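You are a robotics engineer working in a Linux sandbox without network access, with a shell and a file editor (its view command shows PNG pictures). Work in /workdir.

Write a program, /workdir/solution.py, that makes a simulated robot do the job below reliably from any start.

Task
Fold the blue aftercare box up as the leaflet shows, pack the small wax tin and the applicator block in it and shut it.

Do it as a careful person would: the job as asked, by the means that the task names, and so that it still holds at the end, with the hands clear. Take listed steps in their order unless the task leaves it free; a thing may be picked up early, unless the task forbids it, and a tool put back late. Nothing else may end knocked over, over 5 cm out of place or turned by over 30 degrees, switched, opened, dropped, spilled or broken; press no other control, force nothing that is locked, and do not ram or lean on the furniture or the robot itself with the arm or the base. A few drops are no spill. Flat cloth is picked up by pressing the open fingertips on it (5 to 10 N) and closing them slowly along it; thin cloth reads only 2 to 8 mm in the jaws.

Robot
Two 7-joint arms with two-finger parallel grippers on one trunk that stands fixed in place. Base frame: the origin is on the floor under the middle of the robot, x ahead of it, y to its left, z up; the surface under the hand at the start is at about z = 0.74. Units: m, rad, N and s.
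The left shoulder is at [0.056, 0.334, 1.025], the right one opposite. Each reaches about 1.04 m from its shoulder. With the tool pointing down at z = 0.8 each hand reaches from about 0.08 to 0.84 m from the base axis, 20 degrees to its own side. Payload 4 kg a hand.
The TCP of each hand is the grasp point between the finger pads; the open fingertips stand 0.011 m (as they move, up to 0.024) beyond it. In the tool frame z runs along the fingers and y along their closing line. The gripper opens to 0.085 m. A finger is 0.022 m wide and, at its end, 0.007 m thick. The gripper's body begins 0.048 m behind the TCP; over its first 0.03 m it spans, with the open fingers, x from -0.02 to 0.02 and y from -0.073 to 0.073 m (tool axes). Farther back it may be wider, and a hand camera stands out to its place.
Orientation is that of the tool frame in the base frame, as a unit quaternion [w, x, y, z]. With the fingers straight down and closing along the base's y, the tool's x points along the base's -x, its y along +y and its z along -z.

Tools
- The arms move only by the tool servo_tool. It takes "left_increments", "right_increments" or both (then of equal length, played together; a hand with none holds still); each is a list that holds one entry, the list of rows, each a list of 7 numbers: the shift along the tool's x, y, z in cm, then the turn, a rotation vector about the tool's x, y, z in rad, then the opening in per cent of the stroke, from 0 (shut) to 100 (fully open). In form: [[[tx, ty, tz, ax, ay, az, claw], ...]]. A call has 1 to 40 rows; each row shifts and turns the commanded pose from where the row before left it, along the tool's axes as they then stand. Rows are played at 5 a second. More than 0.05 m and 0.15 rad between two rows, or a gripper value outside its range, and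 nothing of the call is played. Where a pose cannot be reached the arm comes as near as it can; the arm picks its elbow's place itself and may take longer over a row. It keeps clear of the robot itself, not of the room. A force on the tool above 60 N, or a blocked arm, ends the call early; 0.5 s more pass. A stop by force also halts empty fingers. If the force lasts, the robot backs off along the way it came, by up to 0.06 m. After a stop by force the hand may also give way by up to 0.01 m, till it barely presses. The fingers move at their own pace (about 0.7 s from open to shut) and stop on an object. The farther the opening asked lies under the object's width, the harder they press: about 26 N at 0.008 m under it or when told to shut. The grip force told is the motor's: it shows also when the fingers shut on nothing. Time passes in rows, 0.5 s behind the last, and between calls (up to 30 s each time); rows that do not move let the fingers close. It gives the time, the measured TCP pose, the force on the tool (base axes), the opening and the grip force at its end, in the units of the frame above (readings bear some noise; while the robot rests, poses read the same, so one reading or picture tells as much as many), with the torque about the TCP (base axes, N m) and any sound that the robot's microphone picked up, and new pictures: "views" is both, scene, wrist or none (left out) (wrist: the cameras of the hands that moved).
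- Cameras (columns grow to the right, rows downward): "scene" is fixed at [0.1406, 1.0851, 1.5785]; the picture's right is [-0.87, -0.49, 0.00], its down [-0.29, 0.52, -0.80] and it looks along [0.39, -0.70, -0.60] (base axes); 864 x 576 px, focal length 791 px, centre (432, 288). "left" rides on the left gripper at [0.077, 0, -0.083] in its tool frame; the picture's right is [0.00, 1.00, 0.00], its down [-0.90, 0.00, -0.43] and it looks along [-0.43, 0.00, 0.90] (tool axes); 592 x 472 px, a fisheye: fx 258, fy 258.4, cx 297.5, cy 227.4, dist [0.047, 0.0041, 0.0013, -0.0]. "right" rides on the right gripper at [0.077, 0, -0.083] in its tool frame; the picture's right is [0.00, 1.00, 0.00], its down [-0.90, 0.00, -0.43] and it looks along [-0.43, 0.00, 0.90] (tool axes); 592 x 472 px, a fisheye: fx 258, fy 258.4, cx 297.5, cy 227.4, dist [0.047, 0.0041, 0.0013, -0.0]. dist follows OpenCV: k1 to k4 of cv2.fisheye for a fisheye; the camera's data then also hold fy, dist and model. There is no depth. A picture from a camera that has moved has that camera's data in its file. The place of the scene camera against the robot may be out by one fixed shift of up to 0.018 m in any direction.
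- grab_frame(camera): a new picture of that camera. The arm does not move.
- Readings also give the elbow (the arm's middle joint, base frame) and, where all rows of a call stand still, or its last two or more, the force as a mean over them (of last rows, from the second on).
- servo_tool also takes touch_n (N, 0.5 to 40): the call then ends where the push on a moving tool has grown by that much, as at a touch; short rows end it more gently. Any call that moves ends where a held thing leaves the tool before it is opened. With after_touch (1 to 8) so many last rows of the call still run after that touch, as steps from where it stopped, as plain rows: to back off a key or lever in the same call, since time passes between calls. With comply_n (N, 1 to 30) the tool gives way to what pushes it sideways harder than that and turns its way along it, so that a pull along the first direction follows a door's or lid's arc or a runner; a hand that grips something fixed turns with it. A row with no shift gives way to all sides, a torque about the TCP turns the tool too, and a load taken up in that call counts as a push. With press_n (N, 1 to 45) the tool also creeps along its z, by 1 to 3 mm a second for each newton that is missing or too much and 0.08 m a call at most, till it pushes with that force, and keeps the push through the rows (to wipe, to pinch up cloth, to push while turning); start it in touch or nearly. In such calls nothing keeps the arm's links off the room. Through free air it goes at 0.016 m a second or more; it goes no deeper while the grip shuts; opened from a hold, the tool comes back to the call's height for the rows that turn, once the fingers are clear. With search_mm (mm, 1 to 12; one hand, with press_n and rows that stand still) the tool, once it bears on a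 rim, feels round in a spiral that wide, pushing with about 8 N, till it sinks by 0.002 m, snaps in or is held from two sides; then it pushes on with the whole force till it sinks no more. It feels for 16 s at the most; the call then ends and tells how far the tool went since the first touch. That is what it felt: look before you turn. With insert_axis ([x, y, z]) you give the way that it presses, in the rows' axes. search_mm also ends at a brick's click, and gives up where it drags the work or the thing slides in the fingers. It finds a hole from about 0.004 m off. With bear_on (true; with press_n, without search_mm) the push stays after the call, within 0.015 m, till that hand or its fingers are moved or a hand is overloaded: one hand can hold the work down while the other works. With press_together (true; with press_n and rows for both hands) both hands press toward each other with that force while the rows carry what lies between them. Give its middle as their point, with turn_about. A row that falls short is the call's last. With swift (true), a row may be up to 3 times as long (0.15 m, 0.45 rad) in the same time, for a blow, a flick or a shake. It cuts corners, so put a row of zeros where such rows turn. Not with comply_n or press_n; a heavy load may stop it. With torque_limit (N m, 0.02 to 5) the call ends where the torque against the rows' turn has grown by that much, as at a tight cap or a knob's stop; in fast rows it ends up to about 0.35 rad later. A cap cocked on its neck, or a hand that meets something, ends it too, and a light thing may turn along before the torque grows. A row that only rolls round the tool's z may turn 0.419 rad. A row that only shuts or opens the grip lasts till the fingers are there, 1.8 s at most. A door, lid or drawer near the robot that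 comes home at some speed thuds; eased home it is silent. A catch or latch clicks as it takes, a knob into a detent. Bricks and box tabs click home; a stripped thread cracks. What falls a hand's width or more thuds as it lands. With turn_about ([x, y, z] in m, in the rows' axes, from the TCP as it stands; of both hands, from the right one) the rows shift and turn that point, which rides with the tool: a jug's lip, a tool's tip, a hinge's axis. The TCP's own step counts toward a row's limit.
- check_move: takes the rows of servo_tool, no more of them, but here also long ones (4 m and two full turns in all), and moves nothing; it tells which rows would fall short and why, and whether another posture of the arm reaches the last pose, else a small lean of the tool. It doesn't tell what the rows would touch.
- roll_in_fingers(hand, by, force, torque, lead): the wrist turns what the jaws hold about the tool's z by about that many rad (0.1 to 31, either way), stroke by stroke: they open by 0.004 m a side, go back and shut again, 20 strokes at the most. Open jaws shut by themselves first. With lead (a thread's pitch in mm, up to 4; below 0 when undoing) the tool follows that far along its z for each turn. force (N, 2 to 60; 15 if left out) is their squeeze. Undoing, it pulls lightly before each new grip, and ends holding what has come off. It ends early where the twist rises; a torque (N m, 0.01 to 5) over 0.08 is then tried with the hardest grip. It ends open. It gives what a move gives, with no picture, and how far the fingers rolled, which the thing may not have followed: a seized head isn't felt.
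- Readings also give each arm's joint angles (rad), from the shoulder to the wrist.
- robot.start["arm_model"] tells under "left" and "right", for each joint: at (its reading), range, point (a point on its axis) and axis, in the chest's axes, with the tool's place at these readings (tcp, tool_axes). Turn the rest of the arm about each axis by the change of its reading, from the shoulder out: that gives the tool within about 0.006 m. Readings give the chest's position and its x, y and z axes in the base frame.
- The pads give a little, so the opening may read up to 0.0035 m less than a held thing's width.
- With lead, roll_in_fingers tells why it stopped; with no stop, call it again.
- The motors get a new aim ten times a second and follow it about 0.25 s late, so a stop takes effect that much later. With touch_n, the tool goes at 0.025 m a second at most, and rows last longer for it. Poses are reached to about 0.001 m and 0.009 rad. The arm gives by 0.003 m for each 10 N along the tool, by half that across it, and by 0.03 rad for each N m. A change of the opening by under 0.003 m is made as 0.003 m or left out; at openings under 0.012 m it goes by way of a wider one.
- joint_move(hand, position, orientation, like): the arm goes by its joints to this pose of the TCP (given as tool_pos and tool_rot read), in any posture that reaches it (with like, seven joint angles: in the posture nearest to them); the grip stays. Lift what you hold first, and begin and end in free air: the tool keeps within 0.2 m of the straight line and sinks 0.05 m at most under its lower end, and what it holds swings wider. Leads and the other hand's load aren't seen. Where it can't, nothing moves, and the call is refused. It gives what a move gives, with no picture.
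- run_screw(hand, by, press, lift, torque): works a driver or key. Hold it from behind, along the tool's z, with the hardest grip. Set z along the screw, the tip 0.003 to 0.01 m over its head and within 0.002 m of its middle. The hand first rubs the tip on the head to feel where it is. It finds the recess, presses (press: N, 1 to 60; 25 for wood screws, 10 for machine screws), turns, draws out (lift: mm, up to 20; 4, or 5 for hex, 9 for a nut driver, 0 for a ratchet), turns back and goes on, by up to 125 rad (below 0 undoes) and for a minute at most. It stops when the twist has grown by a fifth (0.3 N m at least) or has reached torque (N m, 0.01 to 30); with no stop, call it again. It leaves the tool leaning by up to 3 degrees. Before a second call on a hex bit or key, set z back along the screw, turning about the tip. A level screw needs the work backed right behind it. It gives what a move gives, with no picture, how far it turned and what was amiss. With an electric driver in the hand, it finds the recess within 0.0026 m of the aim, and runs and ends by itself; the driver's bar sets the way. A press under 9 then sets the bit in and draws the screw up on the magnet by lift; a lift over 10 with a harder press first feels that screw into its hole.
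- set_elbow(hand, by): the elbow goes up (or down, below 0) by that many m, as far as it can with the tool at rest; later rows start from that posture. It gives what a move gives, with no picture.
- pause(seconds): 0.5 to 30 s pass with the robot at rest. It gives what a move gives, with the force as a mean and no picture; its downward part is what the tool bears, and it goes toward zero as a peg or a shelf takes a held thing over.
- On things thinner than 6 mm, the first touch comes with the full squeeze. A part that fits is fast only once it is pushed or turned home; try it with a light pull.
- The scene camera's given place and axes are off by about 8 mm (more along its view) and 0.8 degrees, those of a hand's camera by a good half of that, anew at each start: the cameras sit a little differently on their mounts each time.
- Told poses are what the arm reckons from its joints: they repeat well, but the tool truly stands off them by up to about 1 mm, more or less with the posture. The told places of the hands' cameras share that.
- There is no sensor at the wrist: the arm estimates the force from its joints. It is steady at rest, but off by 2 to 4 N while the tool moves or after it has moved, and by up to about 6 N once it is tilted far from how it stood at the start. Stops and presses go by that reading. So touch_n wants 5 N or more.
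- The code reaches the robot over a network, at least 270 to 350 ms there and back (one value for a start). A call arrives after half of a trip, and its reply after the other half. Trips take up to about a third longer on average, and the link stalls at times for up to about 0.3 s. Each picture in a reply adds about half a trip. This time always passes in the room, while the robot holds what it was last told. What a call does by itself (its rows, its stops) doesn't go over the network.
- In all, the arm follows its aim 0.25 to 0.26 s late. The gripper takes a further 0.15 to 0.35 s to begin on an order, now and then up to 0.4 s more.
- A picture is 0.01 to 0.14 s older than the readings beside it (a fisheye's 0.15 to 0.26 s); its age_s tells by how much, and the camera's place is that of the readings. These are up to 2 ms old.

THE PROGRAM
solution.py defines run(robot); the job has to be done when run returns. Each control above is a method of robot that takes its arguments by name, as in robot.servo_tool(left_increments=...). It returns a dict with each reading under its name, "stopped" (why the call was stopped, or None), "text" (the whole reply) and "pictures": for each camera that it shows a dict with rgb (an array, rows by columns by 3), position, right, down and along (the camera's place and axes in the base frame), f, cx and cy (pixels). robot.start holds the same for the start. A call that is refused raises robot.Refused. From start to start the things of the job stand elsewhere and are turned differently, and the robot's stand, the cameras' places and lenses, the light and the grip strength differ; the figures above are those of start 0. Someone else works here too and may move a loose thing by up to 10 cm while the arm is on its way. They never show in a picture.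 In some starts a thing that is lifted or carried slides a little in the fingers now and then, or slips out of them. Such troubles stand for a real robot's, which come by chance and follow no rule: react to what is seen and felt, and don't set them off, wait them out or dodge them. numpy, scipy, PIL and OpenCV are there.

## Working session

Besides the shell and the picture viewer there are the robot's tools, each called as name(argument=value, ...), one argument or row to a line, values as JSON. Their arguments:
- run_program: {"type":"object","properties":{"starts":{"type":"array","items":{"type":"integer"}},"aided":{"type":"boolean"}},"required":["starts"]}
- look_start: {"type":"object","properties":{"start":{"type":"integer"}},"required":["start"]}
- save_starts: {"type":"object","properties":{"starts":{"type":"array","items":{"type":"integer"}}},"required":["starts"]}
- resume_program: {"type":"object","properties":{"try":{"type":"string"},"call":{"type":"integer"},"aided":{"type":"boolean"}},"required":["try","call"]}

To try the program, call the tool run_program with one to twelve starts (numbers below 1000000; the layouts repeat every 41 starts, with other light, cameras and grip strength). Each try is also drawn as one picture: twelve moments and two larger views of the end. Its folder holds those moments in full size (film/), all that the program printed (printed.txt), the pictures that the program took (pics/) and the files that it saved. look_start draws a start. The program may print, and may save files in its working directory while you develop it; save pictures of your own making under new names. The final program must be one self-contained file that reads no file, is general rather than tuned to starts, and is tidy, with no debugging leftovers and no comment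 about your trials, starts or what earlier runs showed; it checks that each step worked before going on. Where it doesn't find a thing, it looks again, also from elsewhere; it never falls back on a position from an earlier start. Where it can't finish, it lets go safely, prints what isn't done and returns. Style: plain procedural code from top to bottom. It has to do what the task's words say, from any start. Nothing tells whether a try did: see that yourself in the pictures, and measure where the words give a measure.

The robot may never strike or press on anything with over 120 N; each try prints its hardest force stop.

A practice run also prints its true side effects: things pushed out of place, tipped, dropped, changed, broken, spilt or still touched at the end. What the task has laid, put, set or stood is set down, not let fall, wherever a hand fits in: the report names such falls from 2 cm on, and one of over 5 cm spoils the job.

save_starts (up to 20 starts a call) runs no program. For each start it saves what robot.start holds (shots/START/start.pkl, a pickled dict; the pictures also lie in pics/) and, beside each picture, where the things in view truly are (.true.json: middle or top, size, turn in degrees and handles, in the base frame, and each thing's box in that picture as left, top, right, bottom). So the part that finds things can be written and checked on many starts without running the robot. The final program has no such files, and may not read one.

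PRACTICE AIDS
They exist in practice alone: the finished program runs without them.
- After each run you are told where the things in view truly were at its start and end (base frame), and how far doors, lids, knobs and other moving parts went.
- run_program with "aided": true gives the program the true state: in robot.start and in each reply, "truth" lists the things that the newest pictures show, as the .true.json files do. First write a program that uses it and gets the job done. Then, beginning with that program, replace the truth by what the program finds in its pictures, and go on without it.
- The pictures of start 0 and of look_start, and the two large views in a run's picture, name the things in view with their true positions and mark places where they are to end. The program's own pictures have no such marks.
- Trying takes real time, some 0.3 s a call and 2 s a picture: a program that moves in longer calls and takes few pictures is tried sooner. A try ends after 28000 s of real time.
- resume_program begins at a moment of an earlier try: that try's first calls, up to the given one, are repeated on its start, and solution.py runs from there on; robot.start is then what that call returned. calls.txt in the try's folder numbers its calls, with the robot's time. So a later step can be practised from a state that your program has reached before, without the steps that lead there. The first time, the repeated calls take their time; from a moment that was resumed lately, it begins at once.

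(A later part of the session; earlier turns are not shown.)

run_program(
  starts=[0,5,17,18,27,36],
  aided=true,
)

```text
start 0: the program ran to its end; ended at 705 s after 176 calls; force stops 0; side effects: none; picture: runs/085_start0/film.png
truly, at the start (base frame, m): blue aftercare box middle [0.656, 0.206, 0.741], turned 15.0 degrees; small wax tin middle [0.472, 0.011, 0.749], turned -15.0 degrees; blue aftercare box inside top [0.655, 0.208, 0.743], turned 15.0 degrees; applicator block middle [0.608, -0.152, 0.749], turned -107.0 degrees; blue aftercare box left lid wing middle [0.511, 0.387, 0.741], turned to 0.0 degrees (shut 90.0, open 0.0); blue aftercare box left back ear middle [0.529, 0.282, 0.741], turned to 0.0 degrees (shut 90.0, open 0.0); blue aftercare box lid middle [0.6, 0.408, 0.741], turned to 0.0 degrees (shut 90.0, open 0.0); blue aftercare box back wall middle [0.627, 0.309, 0.741], turned to -0.0 degrees (shut 90.0, open 0.0); blue aftercare box lid flap middle [0.575, 0.502, 0.741], turned to 0.0 degrees (shut 90.0, open 0.0); blue aftercare box right lid wing middle [0.688, 0.435, 0.741], turned to 0.0 degrees (shut 90.0, open 0.0); blue aftercare box left side middle [0.557, 0.179, 0.741], turned to -0.0 degrees (shut 90.0, open 0.0); blue aftercare box right back ear middle [0.726, 0.336, 0.741], turned to 0.0 degrees (shut 90.0, open 0.0); blue aftercare box left front ear middle [0.586, 0.075, 0.741], turned to -0.0 degrees (shut 90.0, open 0.0); blue aftercare box right side middle [0.754, 0.233, 0.741], turned to -0.0 degrees (shut 90.0, open 0.0); blue aftercare box inner wall middle [0.7, 0.047, 0.741], turned to 0.0 degrees (shut 90.0, open 0.0); blue aftercare box wall top middle [0.692, 0.075, 0.741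], turned to -0.0 degrees (shut 90.0, open 0.0)
truly, at the end (base frame, m): blue aftercare box inside top [0.542, 0.139, 0.743], turned 3.0 degrees; blue aftercare box wall top middle [0.546, 0.059, 0.793], turned to 88.3 degrees (shut 90.0, open 0.0); blue aftercare box front wall middle [0.546, 0.056, 0.767], turned to 89.4 degrees (shut 90.0, open 0.0); blue aftercare box lid flap middle [0.546, 0.067, 0.77], turned to 86.7 degrees (shut 90.0, open 0.0); blue aftercare box inner wall middle [0.546, 0.063, 0.768], turned to 90.9 degrees (shut 90.0, open 0.0); blue aftercare box lid middle [0.542, 0.144, 0.792], turned to 93.1 degrees (shut 90.0, open 0.0); blue aftercare box right lid wing middle [0.611, 0.145, 0.772], turned to 96.4 degrees (shut 90.0, open 0.0); blue aftercare box left lid wing middle [0.473, 0.138, 0.772], turned to 98.8 degrees (shut 90.0, open 0.0); blue aftercare box right side middle [0.619, 0.141, 0.767], turned to 89.4 degrees (shut 90.0, open 0.0); blue aftercare box left side middle [0.465, 0.133, 0.767], turned to 89.4 degrees (shut 90.0, open 0.0); blue aftercare box back wall middle [0.538, 0.22, 0.767], turned to 87.6 degrees (shut 90.0, open 0.0); leaflet middle [0.911, 0.223, 0.873], turned -86.0 degrees
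truly, parts that move: blue aftercare box left lid wing turns from 90 (shut) to 0 (open) degrees: 0 at the start, 0 to 167 on the way, 98.8 at the end; blue aftercare box left back ear turns from 90 (shut) to 0 (open) degrees: 0 at the start, -28.4 to 157.5 on the way, 89.4 at the end; blue aftercare box lid turns from 90 (shut) to 0 (open) degrees: 0 at the start, 0 to 93.1 on the way, 93.1 at the end; blue aftercare box back wall turns from 90 (shut) to 0 (open) degrees: -0 at the start, -0.9 to 90.6 on the way, 87.6 at the end; blue aftercare box lid flap turns from 90 (shut) to 0 (open) degrees: 0 at the start, -1.2 to 101.6 on the way, 86.7 at the end; blue aftercare box right lid wing turns from 90 (shut) to 0 (open) degrees: 0 at the start, -0.3 to 162.9 on the way, 96.4 at the end; blue aftercare box left side turns from 90 (shut) to 0 (open) degrees: -0 at the start, -0 to 147 on the way, 89.4 at the end; blue aftercare box right back ear turns from 90 (shut) to 0 (open) degrees: 0 at the start, -27.2 to 157.3 on the way, 89.5 at the end
The box is folded, packed and shut.

start 5: the program ran to its end; ended at 650 s after 180 calls; force stops 0; side effects: none; picture: runs/085_start5/film.png
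truly, at the start (base frame, m): blue aftercare box middle [0.638, 0.133, 0.741], turned 24.0 degrees; small wax tin middle [0.59, -0.123, 0.749], turned 62.0 degrees; blue aftercare box inside top [0.637, 0.135, 0.743], turned 24.0 degrees; applicator block middle [0.748, -0.128, 0.749], turned 90.0 degrees; blue aftercare box left back ear middle [0.501, 0.191, 0.741], turned to 0.0 degrees (shut 90.0, open 0.0); blue aftercare box left lid wing middle [0.469, 0.292, 0.741], turned to 0.0 degrees (shut 90.0, open 0.0); blue aftercare box back wall middle [0.595, 0.232, 0.741], turned to -0.0 degrees (shut 90.0, open 0.0); blue aftercare box lid middle [0.554, 0.325, 0.741], turned to 0.0 degrees (shut 90.0, open 0.0); blue aftercare box left side middle [0.544, 0.093, 0.741], turned to -0.0 degrees (shut 90.0, open 0.0); blue aftercare box lid flap middle [0.515, 0.415, 0.741], turned to 0.0 degrees (shut 90.0, open 0.0); blue aftercare box left front ear middle [0.587, -0.006, 0.741], turned to -0.0 degrees (shut 90.0, open 0.0); blue aftercare box right lid wing middle [0.637, 0.365, 0.741], turned to 0.0 degrees (shut 90.0, open 0.0); blue aftercare box right back ear middle [0.688, 0.272, 0.741], turned to 0.0 degrees (shut 90.0, open 0.0); blue aftercare box right side middle [0.731, 0.174, 0.741], turned to -0.0 degrees (shut 90.0, open 0.0); blue aftercare box inner wall middle [0.703, -0.017, 0.741], turned to 0.0 degrees (shut 90.0, open 0.0); blue aftercare box front wall middle [0.68, 0.035, 0.741], turned to -0.0 degrees (shut 90.0, open 0.0)
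truly, at the end (base frame, m): blue aftercare box middle [0.529, 0.13, 0.741], turned 1.0 degrees; small wax tin middle [0.543, -0.023, 0.749], turned -131.0 degrees; blue aftercare box inside top [0.529, 0.132, 0.743], turned 1.0 degrees; applicator block middle [0.748, -0.128, 0.749], turned 90.0 degrees; blue aftercare box wall top middle [0.53, 0.052, 0.793], turned to 88.0 degrees (shut 90.0, open 0.0); blue aftercare box front wall middle [0.53, 0.048, 0.767], turned to 89.4 degrees (shut 90.0, open 0.0); blue aftercare box inner wall middle [0.53, 0.056, 0.768], turned to 91.2 degrees (shut 90.0, open 0.0); blue aftercare box right front ear middle [0.577, 0.053, 0.767], turned to 89.6 degrees (shut 90.0, open 0.0); blue aftercare box left front ear middle [0.482, 0.051, 0.767], turned to 89.6 degrees (shut 90.0, open 0.0); blue aftercare box right side middle [0.605, 0.131, 0.767], turned to 89.2 degrees (shut 90.0, open 0.0); blue aftercare box left side middle [0.452, 0.129, 0.767], turned to 89.2 degrees (shut 90.0, open 0.0); blue aftercare box right back ear middle [0.576, 0.208, 0.767], turned to 92.3 degrees (shut 90.0, open 0.0); blue aftercare box left back ear middle [0.479, 0.207, 0.767], turned to 92.0 degrees (shut 90.0, open 0.0); blue aftercare box back wall middle [0.527, 0.234, 0.754], turned to 29.9 degrees (shut 90.0, open 0.0); blue aftercare box right lid wing middle [0.598, 0.305, 0.834], turned to 92.3 degrees (shut 90.0, open 0.0); blue aftercare box left lid wing middle [0.457, 0.303, 0.834], turned to 97.6 degrees (shut 90.0, open 0.0)
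truly, parts that move: blue aftercare box left back ear turns from 90 (shut) to 0 (open) degrees: 0 at the start, -31.8 to 156.7 on the way, 92 at the end; blue aftercare box left lid wing turns from 90 (shut) to 0 (open) degrees: 0 at the start, 0 to 164.1 on the way, 97.6 at the end; blue aftercare box back wall turns from 90 (shut) to 0 (open) degrees: -0 at the start, -0.8 to 63.2 on the way, 29.9 at the end; blue aftercare box lid turns from 90 (shut) to 0 (open) degrees: 0 at the start, 0 to 43.1 on the way, 11 at the end; blue aftercare box left side turns from 90 (shut) to 0 (open) degrees: -0 at the start, -0 to 147.8 on the way, 89.2 at the end; blue aftercare box lid flap turns from 90 (shut) to 0 (open) degrees: 0 at the start, -1.3 to 49.2 on the way, 49.2 at the end; blue aftercare box left front ear turns from 90 (shut) to 0 (open) degrees: -0 at the start, -31.9 to 158.8 on the way, 89.6 at the end; blue aftercare box right lid wing turns from 90 (shut) to 0 (open) degrees: 0 at the start, -0.2 to 155.4 on the way, 92.3 at the end
Trying to pack the tin: stopped in row 12 (right hand): the held thing left the tool; the commanded pose is now the measured one
Trying to pack the tin: right hand out of reach, approached as far as the arm can: row 17 (row 17: joint 7 at its end (1 is at the shoulder); short by 0.005 m and 0.035 rad)
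The right hand could not draw back fully: right hand out of reach, approached as far as the arm can: row 3 (row 3: joint 7 at its end (1 is at the shoulder); short by 0.007 m and 0.0 rad)
Trying to pack the tin: right hand out of reach, approached as far as the arm can: row 1 (row 1: joint 7 at its end (1 is at the shoulder); short by 0.017 m and 0.0 rad)
The right hand could not draw back fully: right hand out of reach, approached as far as the arm can: row 1 (row 1: joint 7 at its end (1 is at the shoulder); short by 0.015 m and 0.0 rad)
Not done: pack the tin; pack the block; shut the lid

start 17: the program ran to its end; ended at 699 s after 195 calls; force stops 1, the hardest at 60 N; side effects: none; picture: runs/085_start17/film.png
truly, at the start (base frame, m): blue aftercare box middle [0.619, 0.323, 0.741], turned 161.0 degrees; small wax tin middle [0.5, -0.127, 0.749], turned -17.0 degrees; blue aftercare box inside top [0.618, 0.322, 0.743], turned 161.0 degrees; applicator block middle [0.633, -0.135, 0.749], turned -20.0 degrees; blue aftercare box right side middle [0.522, 0.357, 0.741], turned to -0.0 degrees (shut 90.0, open 0.0); blue aftercare box right front ear middle [0.558, 0.459, 0.741], turned to -0.0 degrees (shut 90.0, open 0.0); blue aftercare box lid flap middle [0.517, 0.034, 0.741], turned to 0.0 degrees (shut 90.0, open 0.0); blue aftercare box front wall middle [0.654, 0.425, 0.741], turned to -0.0 degrees (shut 90.0, open 0.0); blue aftercare box wall top middle [0.664, 0.452, 0.741], turned to -0.0 degrees (shut 90.0, open 0.0); blue aftercare box right back ear middle [0.487, 0.256, 0.741], turned to 0.0 degrees (shut 90.0, open 0.0); blue aftercare box inner wall middle [0.673, 0.479, 0.741], turned to 0.0 degrees (shut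 90.0, open 0.0); blue aftercare box back wall middle [0.583, 0.222, 0.741], turned to -0.0 degrees (shut 90.0, open 0.0); blue aftercare box left lid wing middle [0.635, 0.092, 0.741], turned to 0.0 degrees (shut 90.0, open 0.0); blue aftercare box lid middle [0.549, 0.126, 0.741], turned to 0.0 degrees (shut 90.0, open 0.0); blue aftercare box left side middle [0.715, 0.289, 0.741], turned to -0.0 degrees (shut 90.0, open 0.0); blue aftercare box left front ear middle [0.75, 0.391, 0.741], turned to -0.0 degrees (shut 90.0, open 0.0)
truly, at the end (base frame, m): blue aftercare box middle [0.454, 0.181, 0.741], turned 168.0 degrees; small wax tin middle [0.46, -0.084, 0.749], turned -15.0 degrees; blue aftercare box inside top [0.453, 0.18, 0.743], turned 168.0 degrees; applicator block middle [0.633, -0.135, 0.749], turned -20.0 degrees; blue aftercare box lid flap middle [0.404, -0.059, 0.884], turned to 48.9 degrees (shut 90.0, open 0.0); blue aftercare box left lid wing middle [0.486, -0.005, 0.831], turned to 97.7 degrees (shut 90.0, open 0.0); blue aftercare box right lid wing middle [0.35, 0.023, 0.831], turned to 97.5 degrees (shut 90.0, open 0.0); blue aftercare box lid middle [0.416, -0.001, 0.814], turned to 11.9 degrees (shut 90.0, open 0.0); blue aftercare box left back ear middle [0.485, 0.096, 0.768], turned to 91.7 degrees (shut 90.0, open 0.0); blue aftercare box right back ear middle [0.39, 0.115, 0.768], turned to 92.2 degrees (shut 90.0, open 0.0); blue aftercare box back wall middle [0.432, 0.079, 0.753], turned to 27.6 degrees (shut 90.0, open 0.0); blue aftercare box left side middle [0.529, 0.166, 0.767], turned to 88.8 degrees (shut 90.0, open 0.0); blue aftercare box wall top middle [0.47, 0.258, 0.793], turned to 80.8 degrees (shut 90.0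, open 0.0); blue aftercare box right side middle [0.378, 0.197, 0.767], turned to 88.8 degrees (shut 90.0, open 0.0); blue aftercare box inner wall middle [0.469, 0.254, 0.768], turned to 98.3 degrees (shut 90.0, open 0.0); blue aftercare box front wall middle [0.47, 0.261, 0.767], turned to 89.5 degrees (shut 90.0, open 0.0)
truly, parts that move: blue aftercare box right side turns from 90 (shut) to 0 (open) degrees: -0 at the start, -0 to 144 on the way, 88.8 at the end; blue aftercare box right front ear turns from 90 (shut) to 0 (open) degrees: -0 at the start, -21.5 to 158.9 on the way, 89.6 at the end; blue aftercare box lid flap turns from 90 (shut) to 0 (open) degrees: 0 at the start, -1.2 to 48.9 on the way, 48.9 at the end; blue aftercare box front wall turns from 90 (shut) to 0 (open) degrees: -0 at the start, -0 to 92.1 on the way, 89.5 at the end; blue aftercare box wall top turns from 90 (shut) to 0 (open) degrees: -0 at the start, -2.7 to 80.9 on the way, 80.8 at the end; blue aftercare box right back ear turns from 90 (shut) to 0 (open) degrees: 0 at the start, -21.4 to 157.2 on the way, 92.2 at the end; blue aftercare box inner wall turns from 90 (shut) to 0 (open) degrees: 0 at the start, -7.4 to 121.1 on the way, 98.3 at the end; blue aftercare box back wall turns from 90 (shut) to 0 (open) degrees: -0 at the start, -0.7 to 61.3 on the way, 27.6 at the end
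Trying to fold the wings: stopped in row 25 (left hand): the force on the tool passed its limit at 60 N (the readings are from after the stop); the commanded pose is now the measured one
Trying to pack the tin: the tin is no longer where it was
Trying to pack the tin: the tin was not found
Trying to pack the tin: the tin was not found
Not done: pack the tin; pack the block; shut the lid

start 18: the program ran to its end; ended at 736 s after 196 calls; force stops 0; side effects: none; picture: runs/085_start18/film.png
truly, at the start (base frame, m): blue aftercare box middle [0.59, 0.049, 0.741], turned 14.0 degrees; small wax tin middle [0.635, -0.296, 0.749], turned 32.0 degrees; blue aftercare box inside top [0.59, 0.05, 0.743], turned 14.0 degrees; applicator block middle [0.835, -0.144, 0.749], turned 97.0 degrees; blue aftercare box left back ear middle [0.466, 0.128, 0.741], turned to 0.0 degrees (shut 90.0, open 0.0); blue aftercare box left front ear middle [0.517, -0.08, 0.741], turned to -0.0 degrees (shut 90.0, open 0.0); blue aftercare box left side middle [0.491, 0.024, 0.741], turned to -0.0 degrees (shut 90.0, open 0.0); blue aftercare box inner wall middle [0.63, -0.111, 0.741], turned to 0.0 degrees (shut 90.0, open 0.0); blue aftercare box back wall middle [0.565, 0.153, 0.741], turned to -0.0 degrees (shut 90.0, open 0.0); blue aftercare box left lid wing middle [0.45, 0.233, 0.741], turned to 0.0 degrees (shut 90.0, open 0.0); blue aftercare box wall top middle [0.623, -0.083, 0.741], turned to -0.0 degrees (shut 90.0, open 0.0); blue aftercare box front wall middle [0.616, -0.055, 0.741], turned to -0.0 degrees (shut 90.0, open 0.0); blue aftercare box lid middle [0.54, 0.252, 0.741], turned to 0.0 degrees (shut 90.0, open 0.0); blue aftercare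 box right back ear middle [0.664, 0.177, 0.741], turned to 0.0 degrees (shut 90.0, open 0.0); blue aftercare box right side middle [0.69, 0.073, 0.741], turned to -0.0 degrees (shut 90.0, open 0.0); blue aftercare box right lid wing middle [0.628, 0.277, 0.741], turned to 0.0 degrees (shut 90.0, open 0.0)
truly, at the end (base frame, m): blue aftercare box inside top [0.514, 0.061, 0.743], turned 2.0 degrees; blue aftercare box wall top middle [0.518, -0.019, 0.793], turned to 82.2 degrees (shut 90.0, open 0.0); blue aftercare box front wall middle [0.518, -0.022, 0.767], turned to 89.5 degrees (shut 90.0, open 0.0); blue aftercare box inner wall middle [0.518, -0.015, 0.768], turned to 96.9 degrees (shut 90.0, open 0.0); blue aftercare box lid flap middle [0.517, -0.011, 0.769], turned to 86.6 degrees (shut 90.0, open 0.0); blue aftercare box lid middle [0.514, 0.066, 0.791], turned to 93.2 degrees (shut 90.0, open 0.0); blue aftercare box left lid wing middle [0.445, 0.061, 0.772], turned to 98.5 degrees (shut 90.0, open 0.0); blue aftercare box right lid wing middle [0.584, 0.066, 0.772], turned to 96.7 degrees (shut 90.0, open 0.0); blue aftercare box left side middle [0.438, 0.056, 0.767], turned to 89.4 degrees (shut 90.0, open 0.0); blue aftercare box right side middle [0.591, 0.063, 0.767], turned to 89.4 degrees (shut 90.0, open 0.0); blue aftercare box back wall middle [0.511, 0.142, 0.767], turned to 87.6 degrees (shut 90.0, open 0.0); leaflet middle [0.902, 0.175, 0.873], turned -80.0 degrees
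truly, parts that move: blue aftercare box left back ear turns from 90 (shut) to 0 (open) degrees: 0 at the start, -27.9 to 157.9 on the way, 89.6 at the end; blue aftercare box left front ear turns from 90 (shut) to 0 (open) degrees: -0 at the start, -28 to 159.6 on the way, 89.6 at the end; blue aftercare box left side turns from 90 (shut) to 0 (open) degrees: -0 at the start, -0 to 146.9 on the way, 89.4 at the end; blue aftercare box inner wall turns from 90 (shut) to 0 (open) degrees: 0 at the start, -6.5 to 124 on the way, 96.9 at the end; blue aftercare box back wall turns from 90 (shut) to 0 (open) degrees: -0 at the start, -0.3 to 90.6 on the way, 87.6 at the end; blue aftercare box left lid wing turns from 90 (shut) to 0 (open) degrees: 0 at the start, 0 to 166.2 on the way, 98.5 at the end; blue aftercare box wall top turns from 90 (shut) to 0 (open) degrees: -0 at the start, -2.4 to 83.3 on the way, 82.2 at the end; blue aftercare box front wall turns from 90 (shut) to 0 (open) degrees: -0 at the start, -0 to 91 on the way, 89.5 at the end
The box is folded, packed and shut.

start 27: the program ran to its end; ended at 747 s after 198 calls; force stops 0; side effects: none; picture: runs/085_start27/film.png
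truly, at the start (base frame, m): blue aftercare box middle [0.679, 0.252, 0.741], turned 20.0 degrees; small wax tin middle [0.676, -0.077, 0.749], turned 112.0 degrees; blue aftercare box inside top [0.679, 0.254, 0.743], turned 20.0 degrees; applicator block middle [0.769, -0.185, 0.749], turned -123.0 degrees; blue aftercare box left back ear middle [0.547, 0.317, 0.741], turned to 0.0 degrees (shut 90.0, open 0.0); blue aftercare box left side middle [0.583, 0.217, 0.741], turned to -0.0 degrees (shut 90.0, open 0.0); blue aftercare box left lid wing middle [0.52, 0.42, 0.741], turned to 0.0 degrees (shut 90.0, open 0.0); blue aftercare box back wall middle [0.642, 0.353, 0.741], turned to -0.0 degrees (shut 90.0, open 0.0); blue aftercare box left front ear middle [0.621, 0.116, 0.741], turned to -0.0 degrees (shut 90.0, open 0.0); blue aftercare box lid middle [0.607, 0.449, 0.741], turned to 0.0 degrees (shut 90.0, open 0.0); blue aftercare box front wall middle [0.716, 0.152, 0.741], turned to -0.0 degrees (shut 90.0, open 0.0); blue aftercare box wall top middle [0.726, 0.125, 0.741], turned to -0.0 degrees (shut 90.0, open 0.0); blue aftercare box right back ear middle [0.738, 0.388, 0.741], turned to 0.0 degrees (shut 90.0, open 0.0); blue aftercare box lid flap middle [0.573, 0.54, 0.741], turned to 0.0 degrees (shut 90.0, open 0.0); blue aftercare box right side middle [0.775, 0.288, 0.741], turned to -0.0 degrees (shut 90.0, open 0.0); blue aftercare box inner wall middle [0.736, 0.098, 0.741], turned to 0.0 degrees (shut 90.0, open 0.0)
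truly, at the end (base frame, m): blue aftercare box middle [0.542, 0.133, 0.741], turned 0.0 degrees; blue aftercare box inside top [0.542, 0.135, 0.743], turned 0.0 degrees; blue aftercare box wall top middle [0.542, 0.054, 0.792], turned to 92.6 degrees (shut 90.0, open 0.0); blue aftercare box front wall middle [0.542, 0.051, 0.767], turned to 89.5 degrees (shut 90.0, open 0.0); blue aftercare box lid flap middle [0.542, 0.063, 0.77], turned to 86.7 degrees (shut 90.0, open 0.0); blue aftercare box inner wall middle [0.542, 0.058, 0.767], turned to 86.6 degrees (shut 90.0, open 0.0); blue aftercare box lid middle [0.542, 0.14, 0.792], turned to 93.1 degrees (shut 90.0, open 0.0); blue aftercare box right lid wing middle [0.612, 0.137, 0.772], turned to 96.4 degrees (shut 90.0, open 0.0); blue aftercare box left lid wing middle [0.472, 0.137, 0.772], turned to 96.5 degrees (shut 90.0, open 0.0); blue aftercare box right side middle [0.618, 0.133, 0.767], turned to 89.7 degrees (shut 90.0, open 0.0); blue aftercare box left side middle [0.465, 0.133, 0.767], turned to 89.7 degrees (shut 90.0, open 0.0); blue aftercare box back wall middle [0.542, 0.216, 0.767], turned to 87.6 degrees (shut 90.0, open 0.0)
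truly, parts that move: blue aftercare box left back ear turns from 90 (shut) to 0 (open) degrees: 0 at the start, -27.9 to 158.1 on the way, 89.4 at the end; blue aftercare box left side turns from 90 (shut) to 0 (open) degrees: -0 at the start, -2.6 to 146.7 on the way, 89.7 at the end; blue aftercare box left lid wing turns from 90 (shut) to 0 (open) degrees: 0 at the start, 0 to 163.1 on the way, 96.5 at the end; blue aftercare box back wall turns from 90 (shut) to 0 (open) degrees: -0 at the start, -0.9 to 90.6 on the way, 87.6 at the end; blue aftercare box left front ear turns from 90 (shut) to 0 (open) degrees: -0 at the start, -27.9 to 158.1 on the way, 89.6 at the end; blue aftercare box lid turns from 90 (shut) to 0 (open) degrees: 0 at the start, -0.1 to 93.1 on the way, 93.1 at the end; blue aftercare box front wall turns from 90 (shut) to 0 (open) degrees: -0 at the start, -0 to 92.1 on the way, 89.5 at the end; blue aftercare box wall top turns from 90 (shut) to 0 (open) degrees: -0 at the start, -2.8 to 94.2 on the way, 92.6 at the end
Trying to pack the block: the block is no longer where it was
The box is folded, packed and shut.

start 36: the program ran to its end; ended at 347 s after 111 calls; force stops 0; side effects: none; picture: runs/085_start36/film.png
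truly, at the start (base frame, m): blue aftercare box middle [0.704, 0.28, 0.741], turned 28.0 degrees; small wax tin middle [0.547, -0.032, 0.749], turned -8.0 degrees; blue aftercare box inside top [0.704, 0.282, 0.743], turned 28.0 degrees; applicator block middle [0.531, 0.061, 0.749], turned 146.0 degrees; blue aftercare box left back ear middle [0.564, 0.327, 0.741], turned to 0.0 degrees (shut 90.0, open 0.0); blue aftercare box left lid wing middle [0.524, 0.426, 0.741], turned to 0.0 degrees (shut 90.0, open 0.0); blue aftercare box left side middle [0.614, 0.233, 0.741], turned to -0.0 degrees (shut 90.0, open 0.0); blue aftercare box back wall middle [0.654, 0.375, 0.741], turned to -0.0 degrees (shut 90.0, open 0.0); blue aftercare box lid middle [0.607, 0.465, 0.741], turned to 0.0 degrees (shut 90.0, open 0.0); blue aftercare box lid flap middle [0.561, 0.552, 0.741], turned to 0.0 degrees (shut 90.0, open 0.0); blue aftercare box left front ear middle [0.664, 0.138, 0.741], turned to -0.0 degrees (shut 90.0, open 0.0); blue aftercare box right lid wing middle [0.686, 0.511, 0.741], turned to 0.0 degrees (shut 90.0, open 0.0); blue aftercare box right back ear middle [0.745, 0.422, 0.741], turned to 0.0 degrees (shut 90.0, open 0.0)
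truly, at the end (base frame, m): blue aftercare box middle [0.704, 0.28, 0.741], turned 28.0 degrees; small wax tin middle [0.547, -0.032, 0.749], turned -8.0 degrees; blue aftercare box inside top [0.704, 0.282, 0.743], turned 28.0 degrees; applicator block middle [0.525, 0.113, 0.749], turned 150.0 degrees; blue aftercare box left side middle [0.614, 0.233, 0.741], turned to -0.0 degrees (shut 90.0, open 0.0); blue aftercare box left front ear middle [0.664, 0.138, 0.741], turned to -0.0 degrees (shut 90.0, open 0.0); blue aftercare box left back ear middle [0.564, 0.327, 0.741], turned to 0.0 degrees (shut 90.0, open 0.0); blue aftercare box front wall middle [0.755, 0.186, 0.741], turned to -0.0 degrees (shut 90.0, open 0.0); blue aftercare box wall top middle [0.768, 0.16, 0.741], turned to -0.0 degrees (shut 90.0, open 0.0); blue aftercare box inner wall middle [0.781, 0.135, 0.741], turned to 0.0 degrees (shut 90.0, open 0.0); blue aftercare box back wall middle [0.654, 0.375, 0.741], turned to -0.0 degrees (shut 90.0, open 0.0); blue aftercare box left lid wing middle [0.524, 0.426, 0.741], turned to 0.0 degrees (shut 90.0, open 0.0); blue aftercare box right side middle [0.795, 0.328, 0.741], turned to -0.0 degrees (shut 90.0, open 0.0); blue aftercare box right front ear middle [0.845, 0.233, 0.741], turned to -0.0 degrees (shut 90.0, open 0.0); blue aftercare box lid middle [0.607, 0.465, 0.741], turned to 0.0 degrees (shut 90.0, open 0.0)
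truly, parts that move: blue aftercare box left back ear turns from 90 (shut) to 0 (open) degrees: 0 at the start, 0 to 0 on the way, 0 at the end; blue aftercare box left lid wing turns from 90 (shut) to 0 (open) degrees: 0 at the start, 0 to 0 on the way, 0 at the end; blue aftercare box left side turns from 90 (shut) to 0 (open) degrees: -0 at the start, -0 to -0 on the way, -0 at the end; blue aftercare box back wall turns from 90 (shut) to 0 (open) degrees: -0 at the start, -0 to -0 on the way, -0 at the end; blue aftercare box lid turns from 90 (shut) to 0 (open) degrees: 0 at the start, 0 to 0 on the way, 0 at the end; blue aftercare box lid flap turns from 90 (shut) to 0 (open) degrees: 0 at the start, 0 to 0 on the way, 0 at the end; blue aftercare box left front ear turns from 90 (shut) to 0 (open) degrees: -0 at the start, -0 to -0 on the way, -0 at the end; blue aftercare box right lid wing turns from 90 (shut) to 0 (open) degrees: 0 at the start, 0 to 0 on the way, 0 at the end
Trying to set the blank out: there is no room for the blank
Trying to set the blank out: there is no room for the blank
Trying to set the blank out: there is no room for the blank
Not done: set the blank out; fold up the sides; fold in the back ears; fold in the front ears; raise the front wall; roll the front wall over and lock it; raise the back wall; fold the wings; fold the flap; pack the tin; pack the block; shut the lid
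```

```bash
cd /workdir && dev/l 85.5 '== pack_tin' 60 220
```

```text
/workdir/runs/085_start5
== pack_tin at call 139 [529.2 130.5] 1.0
140 571s stand_aside<nearest_hand B[-193.6 324.7 276.8] e[-0.1 0.8 -0.3] f[0 0 0] o60.5/0 
141 576s hover_over<pack F[-15.6 -281.6 232.8] e[0.4 1.2 1.4] f[1 1 1] o0.0/20 
 T lid=11.0 w+=92.3 box[-0.2 -0.5 1.] -0.0d t0
 SEE tin [591.5 -122.] (array([1.5, 1.]), 28, 0.749, 0)
142 578s pack<pack_tin F[57.7 -252.5 125.7] e[-0.2 1 -0.3] f[0 1 0] o84.8/0 
 T box[-0.2 -0.5 1.] -0.0d t0
 SEE tin [591.5 -123.] (array([1.5, 0.]), -62, 0.749, 0)
143 581s pack<pack_tin F[58.2 -254.1 49.7] e[0.3 0.4 0.7] f[1 0 2] o78.0/0 
 T box[-0.2 -0.5 1.] -0.0d t0
 SEE tin [591. -122.5] (array([1. , 0.5]), -62, 0.749, 0)
144 583s pack<pack_tin F[57.5 -253.2 22.8] e[0.1 0.8 -0.1] f[1 0 1] o78.0/0 
145 585s pack<pack_tin F[57.5 -253.6 23.4] e[0.1 0.4 0.5] f[1 1 2] o56.0/25 
146 588s pack<pack_tin F[32.6 -158.4 93.8] e[32.6 -125.4 -10.6] f[1 -2 0] o43.9/0 LEFT 12
== TROUBLE LEFT 12
147 590s clear_hands B[-193 323.6 277] e[0.5 -0.2 -0.1] f[0 0 -1] o83.2/0 
148 592s let_go<clear_hands B[-192.3 323.7 287.4] e[0.7 0.1 0.4] f[-1 0 -2] o83.2/0 
149 593s clear_hands B[-192.4 323.3 347.2] e[0.6 -0.3 0.2] f[0 0 -1] o83.2/0 
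150 594s clear_hands B[-192.5 323.3 346.7] e[0.5 -0.3 -0.3] f[0 0 -1] o83.2/0 
151 596s clear_hands F[32.7 -158.4 93.8] e[0.1 0 0] f[1 -2 1] o66.0/0 
152 598s let_go<clear_hands F[32.1 -158.7 103.9] e[-0.6 -0.3 0.1] f[1 -1 0] o66.0/0 
153 599s clear_hands F[32.3 -158.7 163.6] e[-0.2 -0.1 -0.2] f[0 0 1] o66.0/0 
154 601s clear_hands F[32.6 -158.8 259.3] e[0.1 -0.2 -0.7] f[1 0 2] o66.0/0 
== pack_tin at call 154 [529.2 130.5] 1.0
155 603s stand_aside<nearest_hand B[-193.1 324.1 276.8] e[0.4 0.3 -0.3] f[-1 -1 0] o60.5/0 
156 606s hover_over<pack F[-15.2 -281.7 230.7] e[-0.3 -0.3 -0.7] f[1 1 1] o0.0/20 
 T box[-0.2 -0.5 1.] -0.0d t0
 SEE tin [573. -58.5] (array([1. , 0.5]), 89, 0.749, 0)
157 607s stand_aside<nearest_hand B[-193.1 323.8 277.3] e[0.4 0 0.2] f[-1 -1 0] o60.5/0 
158 609s hover_over<pack F[-27.8 -225.1 231] e[0.4 0 -0.4] f[1 0 2] o0.0/20 
 T box[-0.2 -0.5 1.] -0.0d t0
 SEE tin [573. -57.5] (array([1. , 1.5]), -46, 0.749, 0)
159 612s pack<pack_tin F[39.8 -188.8 126.4] e[-0.7 -0.1 0.4] f[0 0 1] o85.2/0 
 T box[-0.2 -0.5 1.] -0.0d t0
 SEE tin [573. -57.5] (array([1. , 1.5]), 89, 0.749, 0)
160 614s pack<pack_tin F[40.3 -188.8 48.7] e[-0.2 -0.1 -0.3] f[1 0 2] o78.4/0 
 T box[-0.2 -0.5 1.] -0.0d t0
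 SEE tin [573. -57.5] (array([1. , 1.5]), 89, 0.749, 0)
161 616s pack<pack_tin F[40.3 -188.7 23] e[-0.2 0 0.1] f[-1 -1 2] o78.4/0 
162 619s pack<pack_tin F[40.4 -188.5 23.6] e[-0.1 0.2 0.7] f[-1 -1 3] o56.0/25 
163 623s pack<pack_tin F[12.3 -82.1 105.3] e[12.3 -49.1 0.9] f[2 0 0] o56.0/26 right hand out of reach, approached as far as the arm can: row 17 (row 17: joint 7 at its end (1 is at the shoulder); short by 0.005 m and 0.
== TROUBLE right hand out of reach, approached as far as the arm can: row 17 (row 17: joint 7 at its end (1 is at the shoulder); short by 0.005 m and 0.035 rad)
164 625s clear_hands B[-193.2 323.8 277.4] e[0.3 0 0.3] f[0 -1 -1] o83.2/0 
165 626s let_go<clear_hands B[-192.6 323.7 287.6] e[0.6 -0.1 0.2] f[0 -1 -2] o83.2/0 
166 628s clear_hands B[-193 323.5 348] e[0.2 -0.3 0.6] f[0 0 -1] o83.2/0 
167 629s clear_hands B[-193 323.6 347.6] e[0.2 -0.2 0.2] f[0 0 -1] o83.2/0 
168 632s clear_hands F[12 -82.2 77.8] e[-0.3 -0.1 55.8] f[2 0 2] o56.0/25 TOUCH 8
169 634s clear_hands F[12 -82.2 77.8] e[0 0 0] f[1 0 2] o78.8/0 
170 635s let_go<clear_hands F[12.3 -82.3 87.8] e[0.3 -0.1 0] f[1 -1 1] o78.8/0 
171 637s clear_hands F[12.4 -83.7 117.4] e[0.5 -1.7 -30.4] f[2 1 1] o78.8/0 right hand out of reach, approached as far as the arm can: row 3 (row 3: joint 7 at its end (1 is at the shoulder); short by 0.007 m and 0.0 rad
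== pack_tin at call 171 [529.2 130.5] 1.0
172 638s stand_aside<nearest_hand B[-193.8 324.3 276.6] e[-0.3 0.4 -0.5] f[-1 -1 0] o60.5/0 
173 639s hover_over<pack F[12.9 -84.4 128.3] e[41 139.8 -103.1] f[1 0 2] o78.8/0 right hand out of reach, approached as far as the arm can: row 1 (row 1: joint 7 at its end (1 is at the shoulder); short by 0.017 m and 0.
 T box[-0.2 -0.5 1.] -0.0d t0
== TROUBLE right hand out of reach, approached as far as the arm can: row 1 (row 1: joint 7 at its end (1 is at the shoulder); short by 0.017 m and 0.0 rad)
174 642s clear_hands B[-193.9 324 277.1] e[-0.4 0.1 0] f[-1 -1 0] o83.2/0 
175 643s let_go<clear_hands B[-193.9 323.7 287.1] e[0 -0.3 0] f[-1 0 0] o83.2/0 
176 645s clear_hands B[-193.4 323.9 348] e[0.5 0 0.9] f[-1 1 0] o83.2/0 
177 646s clear_hands B[-193.5 324 347.5] e[0.4 0.1 0.4] f[-1 1 0] o83.2/0 
178 648s clear_hands F[12.9 -84.3 128.3] e[0 0.1 0] f[1 0 2] o85.2/0 
```

```bash
cd /workdir && dev/l 85.17 . 14 200; dev/l 85.17 '== fold_wings' 100 200
```

```text
/workdir/runs/085_start17
== set_out at call 0 [0. 0.] 0.0
1 13s unwind<set_out
2 17s unwind<set_out
3 19s surveys<find_all F[499.5 -109.9 289.9] e[-0.5 0.1 -1.1] f[0 -2 0] o85.2/0 B[470 329.8 291] e[0 -0.2 0] f[0 0 0] o85.2/0 
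 T box[619. 323. 1.] 161.0d t0
 SEE tin [502. -126.] (array([2., 1.]), 17, 0.749, 0)
 SEE block [633.8 -134.6] (array([0.8, 0.4]), 2, 0.749, 0)
4 27s look_from<slide_box F[0.4 -104.5 216.9] e[0.5 0.5 0.5] f[1 1 -2] o0.0/16 B[-1.7 175.8 215.2] e[-1.6 0.6 -1.2] f[1 1 -2] o0.0/26 
 T box[1.1 -2.3 1.] 0.2d t0
 SEE box[-2.5 0.5 1.] 0.2d t0 
5 30s look_from<slide_box F[0.1 -105.1 71.1] e[0.3 -0.2 -0.3] f[1 2 -2] o0.0/16 B[-1 176.9 70.1] e[-0.9 1.8 -1.3] f[1 0 -3] o0.0/25 
 T box[-2.5 0.5 1.] 0.2d t0
6 32s slide_box<set_out F[0.5 -104.6 33.6] e[0.7 0.3 0.2] f[-1 1 -2] o0.0/17 B[-0.9 175.9 32.8] e[-0.8 0.8 -0.6] f[0 1 1] o0.0/25 
7 34s bear<slide_box F[0.2 -105 27.5] e[3.7 -1.9 9.7] f[-2 2 15] o0.0/21 
/workdir/runs/085_start17
== fold_wings at call 116 [456.3 196.3] -12.5
117 444s hold_tray<see_lid B[-69.9 189 240.2] e[0.1 -1 -0.8] f[2 2 -1] o85.2/0 hold[0.8 -29.3][3 3 23] 
 T back=30.5 box[1. 1.1 1.] 0.5d t0
 SEE box[1.1 -1.1 1.] 0.1d t0 back 32/30 lid 9/-99 w- -4/0 w+ -3/-99
118 455s break_wing<fold_wings B[-97.6 210.1 117.6] e[0.4 -0.3 0] f[0 0 -3] o2.7/26 hold[1 -31.5][3 3 23] 
119 461s break_wing<fold_wings B[-84.4 198.2 136.9] e[2.2 -91.9 -91.4] f[0 0 -3] o20.1/0 hold[0.2 -29.5][-3 -2 1] stopped in row 25 (left hand): the force on the tool passed its limit at 60 N (the rea
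== TROUBLE stopped in row 25 (left hand): the force on the tool passed its limit at 60 N (the readings are from after the stop); the commanded pose is now the measured one
120 463s clear_hands B[-84.1 198.4 137] e[0.2 0.2 0.1] f[0 0 -3] o42.0/0 hold[0.4 -29.4][-3 -1 1] 
121 464s let_go<clear_hands B[-83.9 198.8 147.8] e[0.2 0.5 0.8] f[1 0 -1] o42.0/0 hold[0.5 -29.4][-3 -1 1] 
122 467s clear_hands B[-83.9 241.8 189.1] e[0.4 0.8 -0.1] f[0 -1 -2] o42.0/0 hold[0.5 -29.4][-2 -1 2] 
123 469s clear_hands B[-84.2 241.6 260.6] e[0.2 0.7 0.6] f[1 2 -3] o42.0/0 hold[0.5 -29.4][-2 -1 3] 
124 470s let_go<clear_hands F[0 -29.5 36.4] e[-0.4 -0.1 -2] f[-2 -1 -1] o0.0/24 
125 472s clear_hands F[-0.6 -52.5 92.7] e[-0.7 0 -1.1] f[-1 -2 -1] o0.0/24 
126 474s clear_hands F[-1 -51.9 259] e[-1.1 0.6 -1] f[-1 0 -2] o0.0/24 
== fold_wings at call 126 [455.7 194.2] -12.1
127 478s hold_tray<see_lid B[-69.4 190.6 241.7] e[0.6 0.6 0.7] f[1 1 -1] o85.2/0 
128 481s hold_floor<hold_tray F[0.3 -31.3 32.3] e[0.3 -0.5 -1.1] f[-1 1 -2] o0.0/23 
129 483s bear<hold_floor F[0.3 -31.2 27.9] e[3.4 -0.2 8.1] f[0 -1 19] o0.0/21 
130 484s bear<hold_floor F[0.3 -31.2 27.8] e[3.7 1 10.1] f[0 0 23] o0.0/21 
131 486s hold_tray<see_lid B[-69.8 190.9 241.8] e[0.2 0.9 0.8] f[0 -1 1] o85.2/0 hold[0.3 -31.2][0 0 23] 
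 T flap=-1.2 w-=53.2 box[0.5 1.1 1.] 1.1d t0
 SEE box[0.8 -1.2 1.] -0.0d t0 back 31/30 lid 10/-99 w- 52/53 w+ -1/-99
132 495s break_wing<fold_wings B[97.8 210.9 116] e[-0.2 -0.4 -0.3] f[-1 2 -3] o3.2/26 hold[1.2 -33.5][0 0 23] 
133 503s break_wing<fold_wings B[85.4 291.7 227.5] e[-1.1 0.3 0.7] f[-1 -1 -2] o20.1/0 hold[0.9 -31.3][-1 3 22] 
134 507s hold_tray<see_lid B[-70.4 189.6 241.3] e[-0.4 -0.4 0.3] f[1 1 0] o85.2/0 hold[0.9 -31.4][-1 3 21] 
 T box[0.2 1. 1.] -1.0d t0
 SEE box[0.4 -1. 1.] -0.4d t0 back 31/30 lid 9/-99 w- 53/53 w+ 53/-99
135 516s fold_wings B[-0.8 242.4 124.4] e[-0.8 0.3 -0.4] f[0 0 -2] o3.2/26 hold[0.7 -33.6][-1 3 21] 
136 520s fold_wings B[0.3 96.9 211] e[0.3 0.3 -1.3] f[3 0 -9] o3.2/26 hold[0.8 -32.8][-1 4 26] 
137 522s let_go<fold_wings F[0.8 -32.6 94.8] e[-0.1 0.2 -0.2] f[-1 0 -3] o0.0/24 
138 526s fold_wings F[0 -32.7 164.3] e[0 0.7 -0.7] f[-3 -3 0] o0.0/24 
139 528s bend_wing<fold_wings F[-121.2 54.8 155] e[-0.7 0.7 -1.5] f[-2 -2 -1] o0.0/24 
140 537s bend_wing<fold_wings F[-50 65.9 155.4] e[-0.6 -1.2 -1.1] f[-7 -5 -2] o0.0/23 
141 543s bend_wing<fold_wings F[-99.4 1.6 156] e[-0.4 0.7 -0.5] f[-5 0 0] o0.0/24 
142 546s bend_wing<fold_wings F[119.7 56 155.7] e[-0.8 1.9 -0.8] f[-3 -4 0] o0.0/24 
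143 555s bend_wing<fold_wings F[50.2 65.4 155.5] e[0.8 -1.7 -1] f[-1 -4 -1] o0.0/24 
144 562s bend_wing<fold_wings F[98.9 1.8 155.8] e[-0.1 0.9 -0.7] f[-5 -4 -3] o0.0/23 
145 563s fold_wings F[-0.9 -60.3 151] e[-0.9 0.5 -1] f[-4 -2 -1] o0.0/23 
146 569s fold_wings B[-0.1 304.9 206.9] e[-0.1 -0.1 -0.4] f[3 1 -2] o50.3/0 
147 572s hold_tray<fold_wings B[-71.1 190.9 241.7] e[-1.1 0.9 0.7] f[1 1 0] o85.2/0 
148 575s hold_floor<hold_tray F[0 -30.1 32.7] e[0 0.7 -0.7] f[-1 0 1] o0.0/24 
149 577s bear<hold_floor F[0 -30.6 28] e[3.1 0.5 8.1] f[-2 0 17] o0.0/21 
150 579s bear<hold_floor F[-0.2 -30.5 27.9] e[5.3 0.5 12.2] f[2 1 23] o0.0/22 
151 581s hold_tray<fold_wings B[-70.9 190.3 241.7] e[-0.9 0.3 0.7] f[1 1 -2] o85.2/0 hold[-0.2 -30.6][2 1 23] 
 T back=30.8 flap=0.0 w-=97.5 box[1.3 8. 1.] -0.4d t0
 SEE box[0.9 -0.1 1.] -0.6d t0 back 30/31 lid 13/-99 w- 98/98 w+ 98/-99
== fold_flap at call 151 [453.1 182.1] -11.4
152 590s fold_flap B[0.1 258.1 150.6] e[0.1 -0.1 0] f[1 2 -2] o3.2/26 hold[-0.6 -38.7][2 1 24] 
153 599s fold_flap B[0.2 217.8 226.4] e[0.2 0.1 0.1] f[2 2 0] o29.9/0 hold[-0.7 -37.5][2 1 25] 
154 601s hold_tray<fold_flap B[-69.7 190.3 241.6] e[0.3 0.3 0.6] f[2 2 -1] o85.2/0 hold[-0.7 -37.6][2 1 25] 
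 T back=27.8 flap=48.9 box[1.1 0.9 1.] -0.6d t0
 SEE box[1.5 -0. 1.] -0.6d t0 back 28/28 lid 11/-99 flap 51/49
155 608s let_go<fold_flap F[-0.2 -37.5 98.9] e[0.1 1 -1.1] f[-2 -1 -2] o0.0/23 
== pack_tin at call 155 [452.5 181.3] -11.4
156 612s stand_aside<nearest_hand F[-173.2 -238.2 276.9] e[0.2 1.9 -0.2] f[0 0 -3] o60.9/0 
157 614s hover_over<pack B[71.8 318.6 230.5] e[0.2 -0.9 -0.7] f[0 0 -2] o0.0/25 
 T lid=11.9 w+=97.7 box[1.5 -0. 1.] -0.6d t0
 SEE tin [501.5 -127.5] (array([1.5, -0.5]), 17, 0.749, 0)
158 617s pack<pack_tin B[108.5 293.3 125.4] e[-0.5 0.3 -0.6] f[1 1 -2] o84.8/0 
 T box[1.5 -0. 1.] -0.6d t0
 SEE tin [500.7 -128.2] (array([0.7, -1.2]), -17, 0.749, 0)
159 619s pack<pack_tin B[107.7 294 48.9] e[-0.7 0.2 -0.1] f[0 2 -2] o78.0/0 
 T box[1.5 -0. 1.] -0.6d t0
 SEE tin None None
== TROUBLE the tin is no longer where it was
160 622s clear_hands F[-173.3 -238.9 276.6] e[0 1.2 -0.5] f[1 -1 -3] o82.8/0 
161 624s let_go<clear_hands F[-173.6 -237.4 286.7] e[-0.3 1.5 0.1] f[1 -1 -1] o82.8/0 
162 626s clear_hands F[-173.6 -237 346.2] e[-0.2 1.9 -0.4] f[0 -1 -2] o82.8/0 
163 626s clear_hands F[-173.6 -237.1 346.5] e[-0.3 1.8 -0.1] f[0 -1 -2] o82.8/0 
164 628s clear_hands B[107.8 293.9 49.1] e[-0.3 0.1 0.2] f[0 1 -1] o84.8/0 
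165 630s let_go<clear_hands B[107.6 294 59.3] e[-0.2 0 0.2] f[3 1 -2] o84.8/0 
166 632s clear_hands B[108 293.7 119.4] e[0 -0.2 0.3] f[2 1 -1] o84.8/0 
167 633s clear_hands B[107.2 294.6 260.8] e[-0.8 0.6 0.8] f[1 0 -1] o84.8/0 
== pack_tin at call 167 [452.5 181.3] -11.4
168 635s stand_aside<nearest_hand F[-173.6 -238.9 277.2] e[-0.3 1.2 0.1] f[1 -2 1] o60.9/0 
169 638s hover_over<pack B[71.7 321.2 231.2] e[0.4 0.1 0] f[-1 0 -2] o0.0/25 
 T box[1.5 -0. 1.] -0.6d t0
 SEE tin [460.7 -84.7] (array([0.7, -0.7]), -30, 0.749, 0)
170 640s stand_aside<nearest_hand F[-173.5 -239 277.2] e[-0.2 1.2 0.1] f[-1 -1 0] o60.9/0 
171 641s hover_over<pack B[31.5 286.3 231.7] e[0 -0.2 0.6] f[0 1 -2] o0.0/25 
 T box[1.5 -0. 1.] -0.6d t0
 SEE tin None None
172 647s surveys<<genexpr> F[-12.3 -147.6 290.1] e[-0.1 1.6 -0.9] f[0 0 -2] o85.2/0 B[104.1 276.3 290.7] e[-0.1 0.2 -0.3] f[0 0 0] o84.8/0 
 T box[1.5 -0. 1.] -0.6d t0
 SEE tin None None
173 650s surveys<<genexpr> F[-105.2 -405.8 291.2] e[-0.4 0.3 0.2] f[0 1 -2] o85.2/0 B[13 28.8 291.1] e[-0.6 -0.4 0.1] f[1 1 -1] o84.8/0 
 T box[1.5 -0. 1.] -0.6d t0
 SEE tin None None
174 656s surveys<<genexpr> F[36.9 97.8 289.9] e[-0.3 2 -1.1] f[-1 1 -3] o85.2/0 B[115.9 590.1 290.7] e[-0.5 0.2 -0.3] f[0 1 -1] o84.8/0 
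 T box[1.5 -0. 1.] -0.6d t0
 SEE tin None None
== TROUBLE the tin was not found
175 658s clear_hands F[36.8 97.6 289.6] e[-0.4 1.8 -1.4] f[-1 1 -3] o85.2/0 
176 659s let_go<clear_hands F[36 99 298.5] e[-0.8 1.4 -1.1] f[1 1 -1] o85.2/0 
177 661s clear_hands F[36.6 99.3 357.9] e[-0.3 1.7 -1.7] f[0 0 -3] o85.2/0 
178 662s clear_hands F[36.4 99.2 358] e[-0.4 1.6 -1.6] f[0 0 -3] o85.2/0 
179 664s clear_hands B[116 589.7 290.7] e[-0.4 -0.2 -0.3] f[0 1 -2] o84.8/0 
180 665s let_go<clear_hands B[115 589.2 300.1] e[-1 -0.4 -0.6] f[0 1 -3] o84.8/0 
181 667s clear_hands B[115.5 589.6 360.6] e[-0.5 -0.1 -0.1] f[2 0 0] o84.8/0 
182 668s clear_hands B[115.5 589.4 360.1] e[-0.6 -0.3 -0.6] f[2 0 0] o84.8/0 
```

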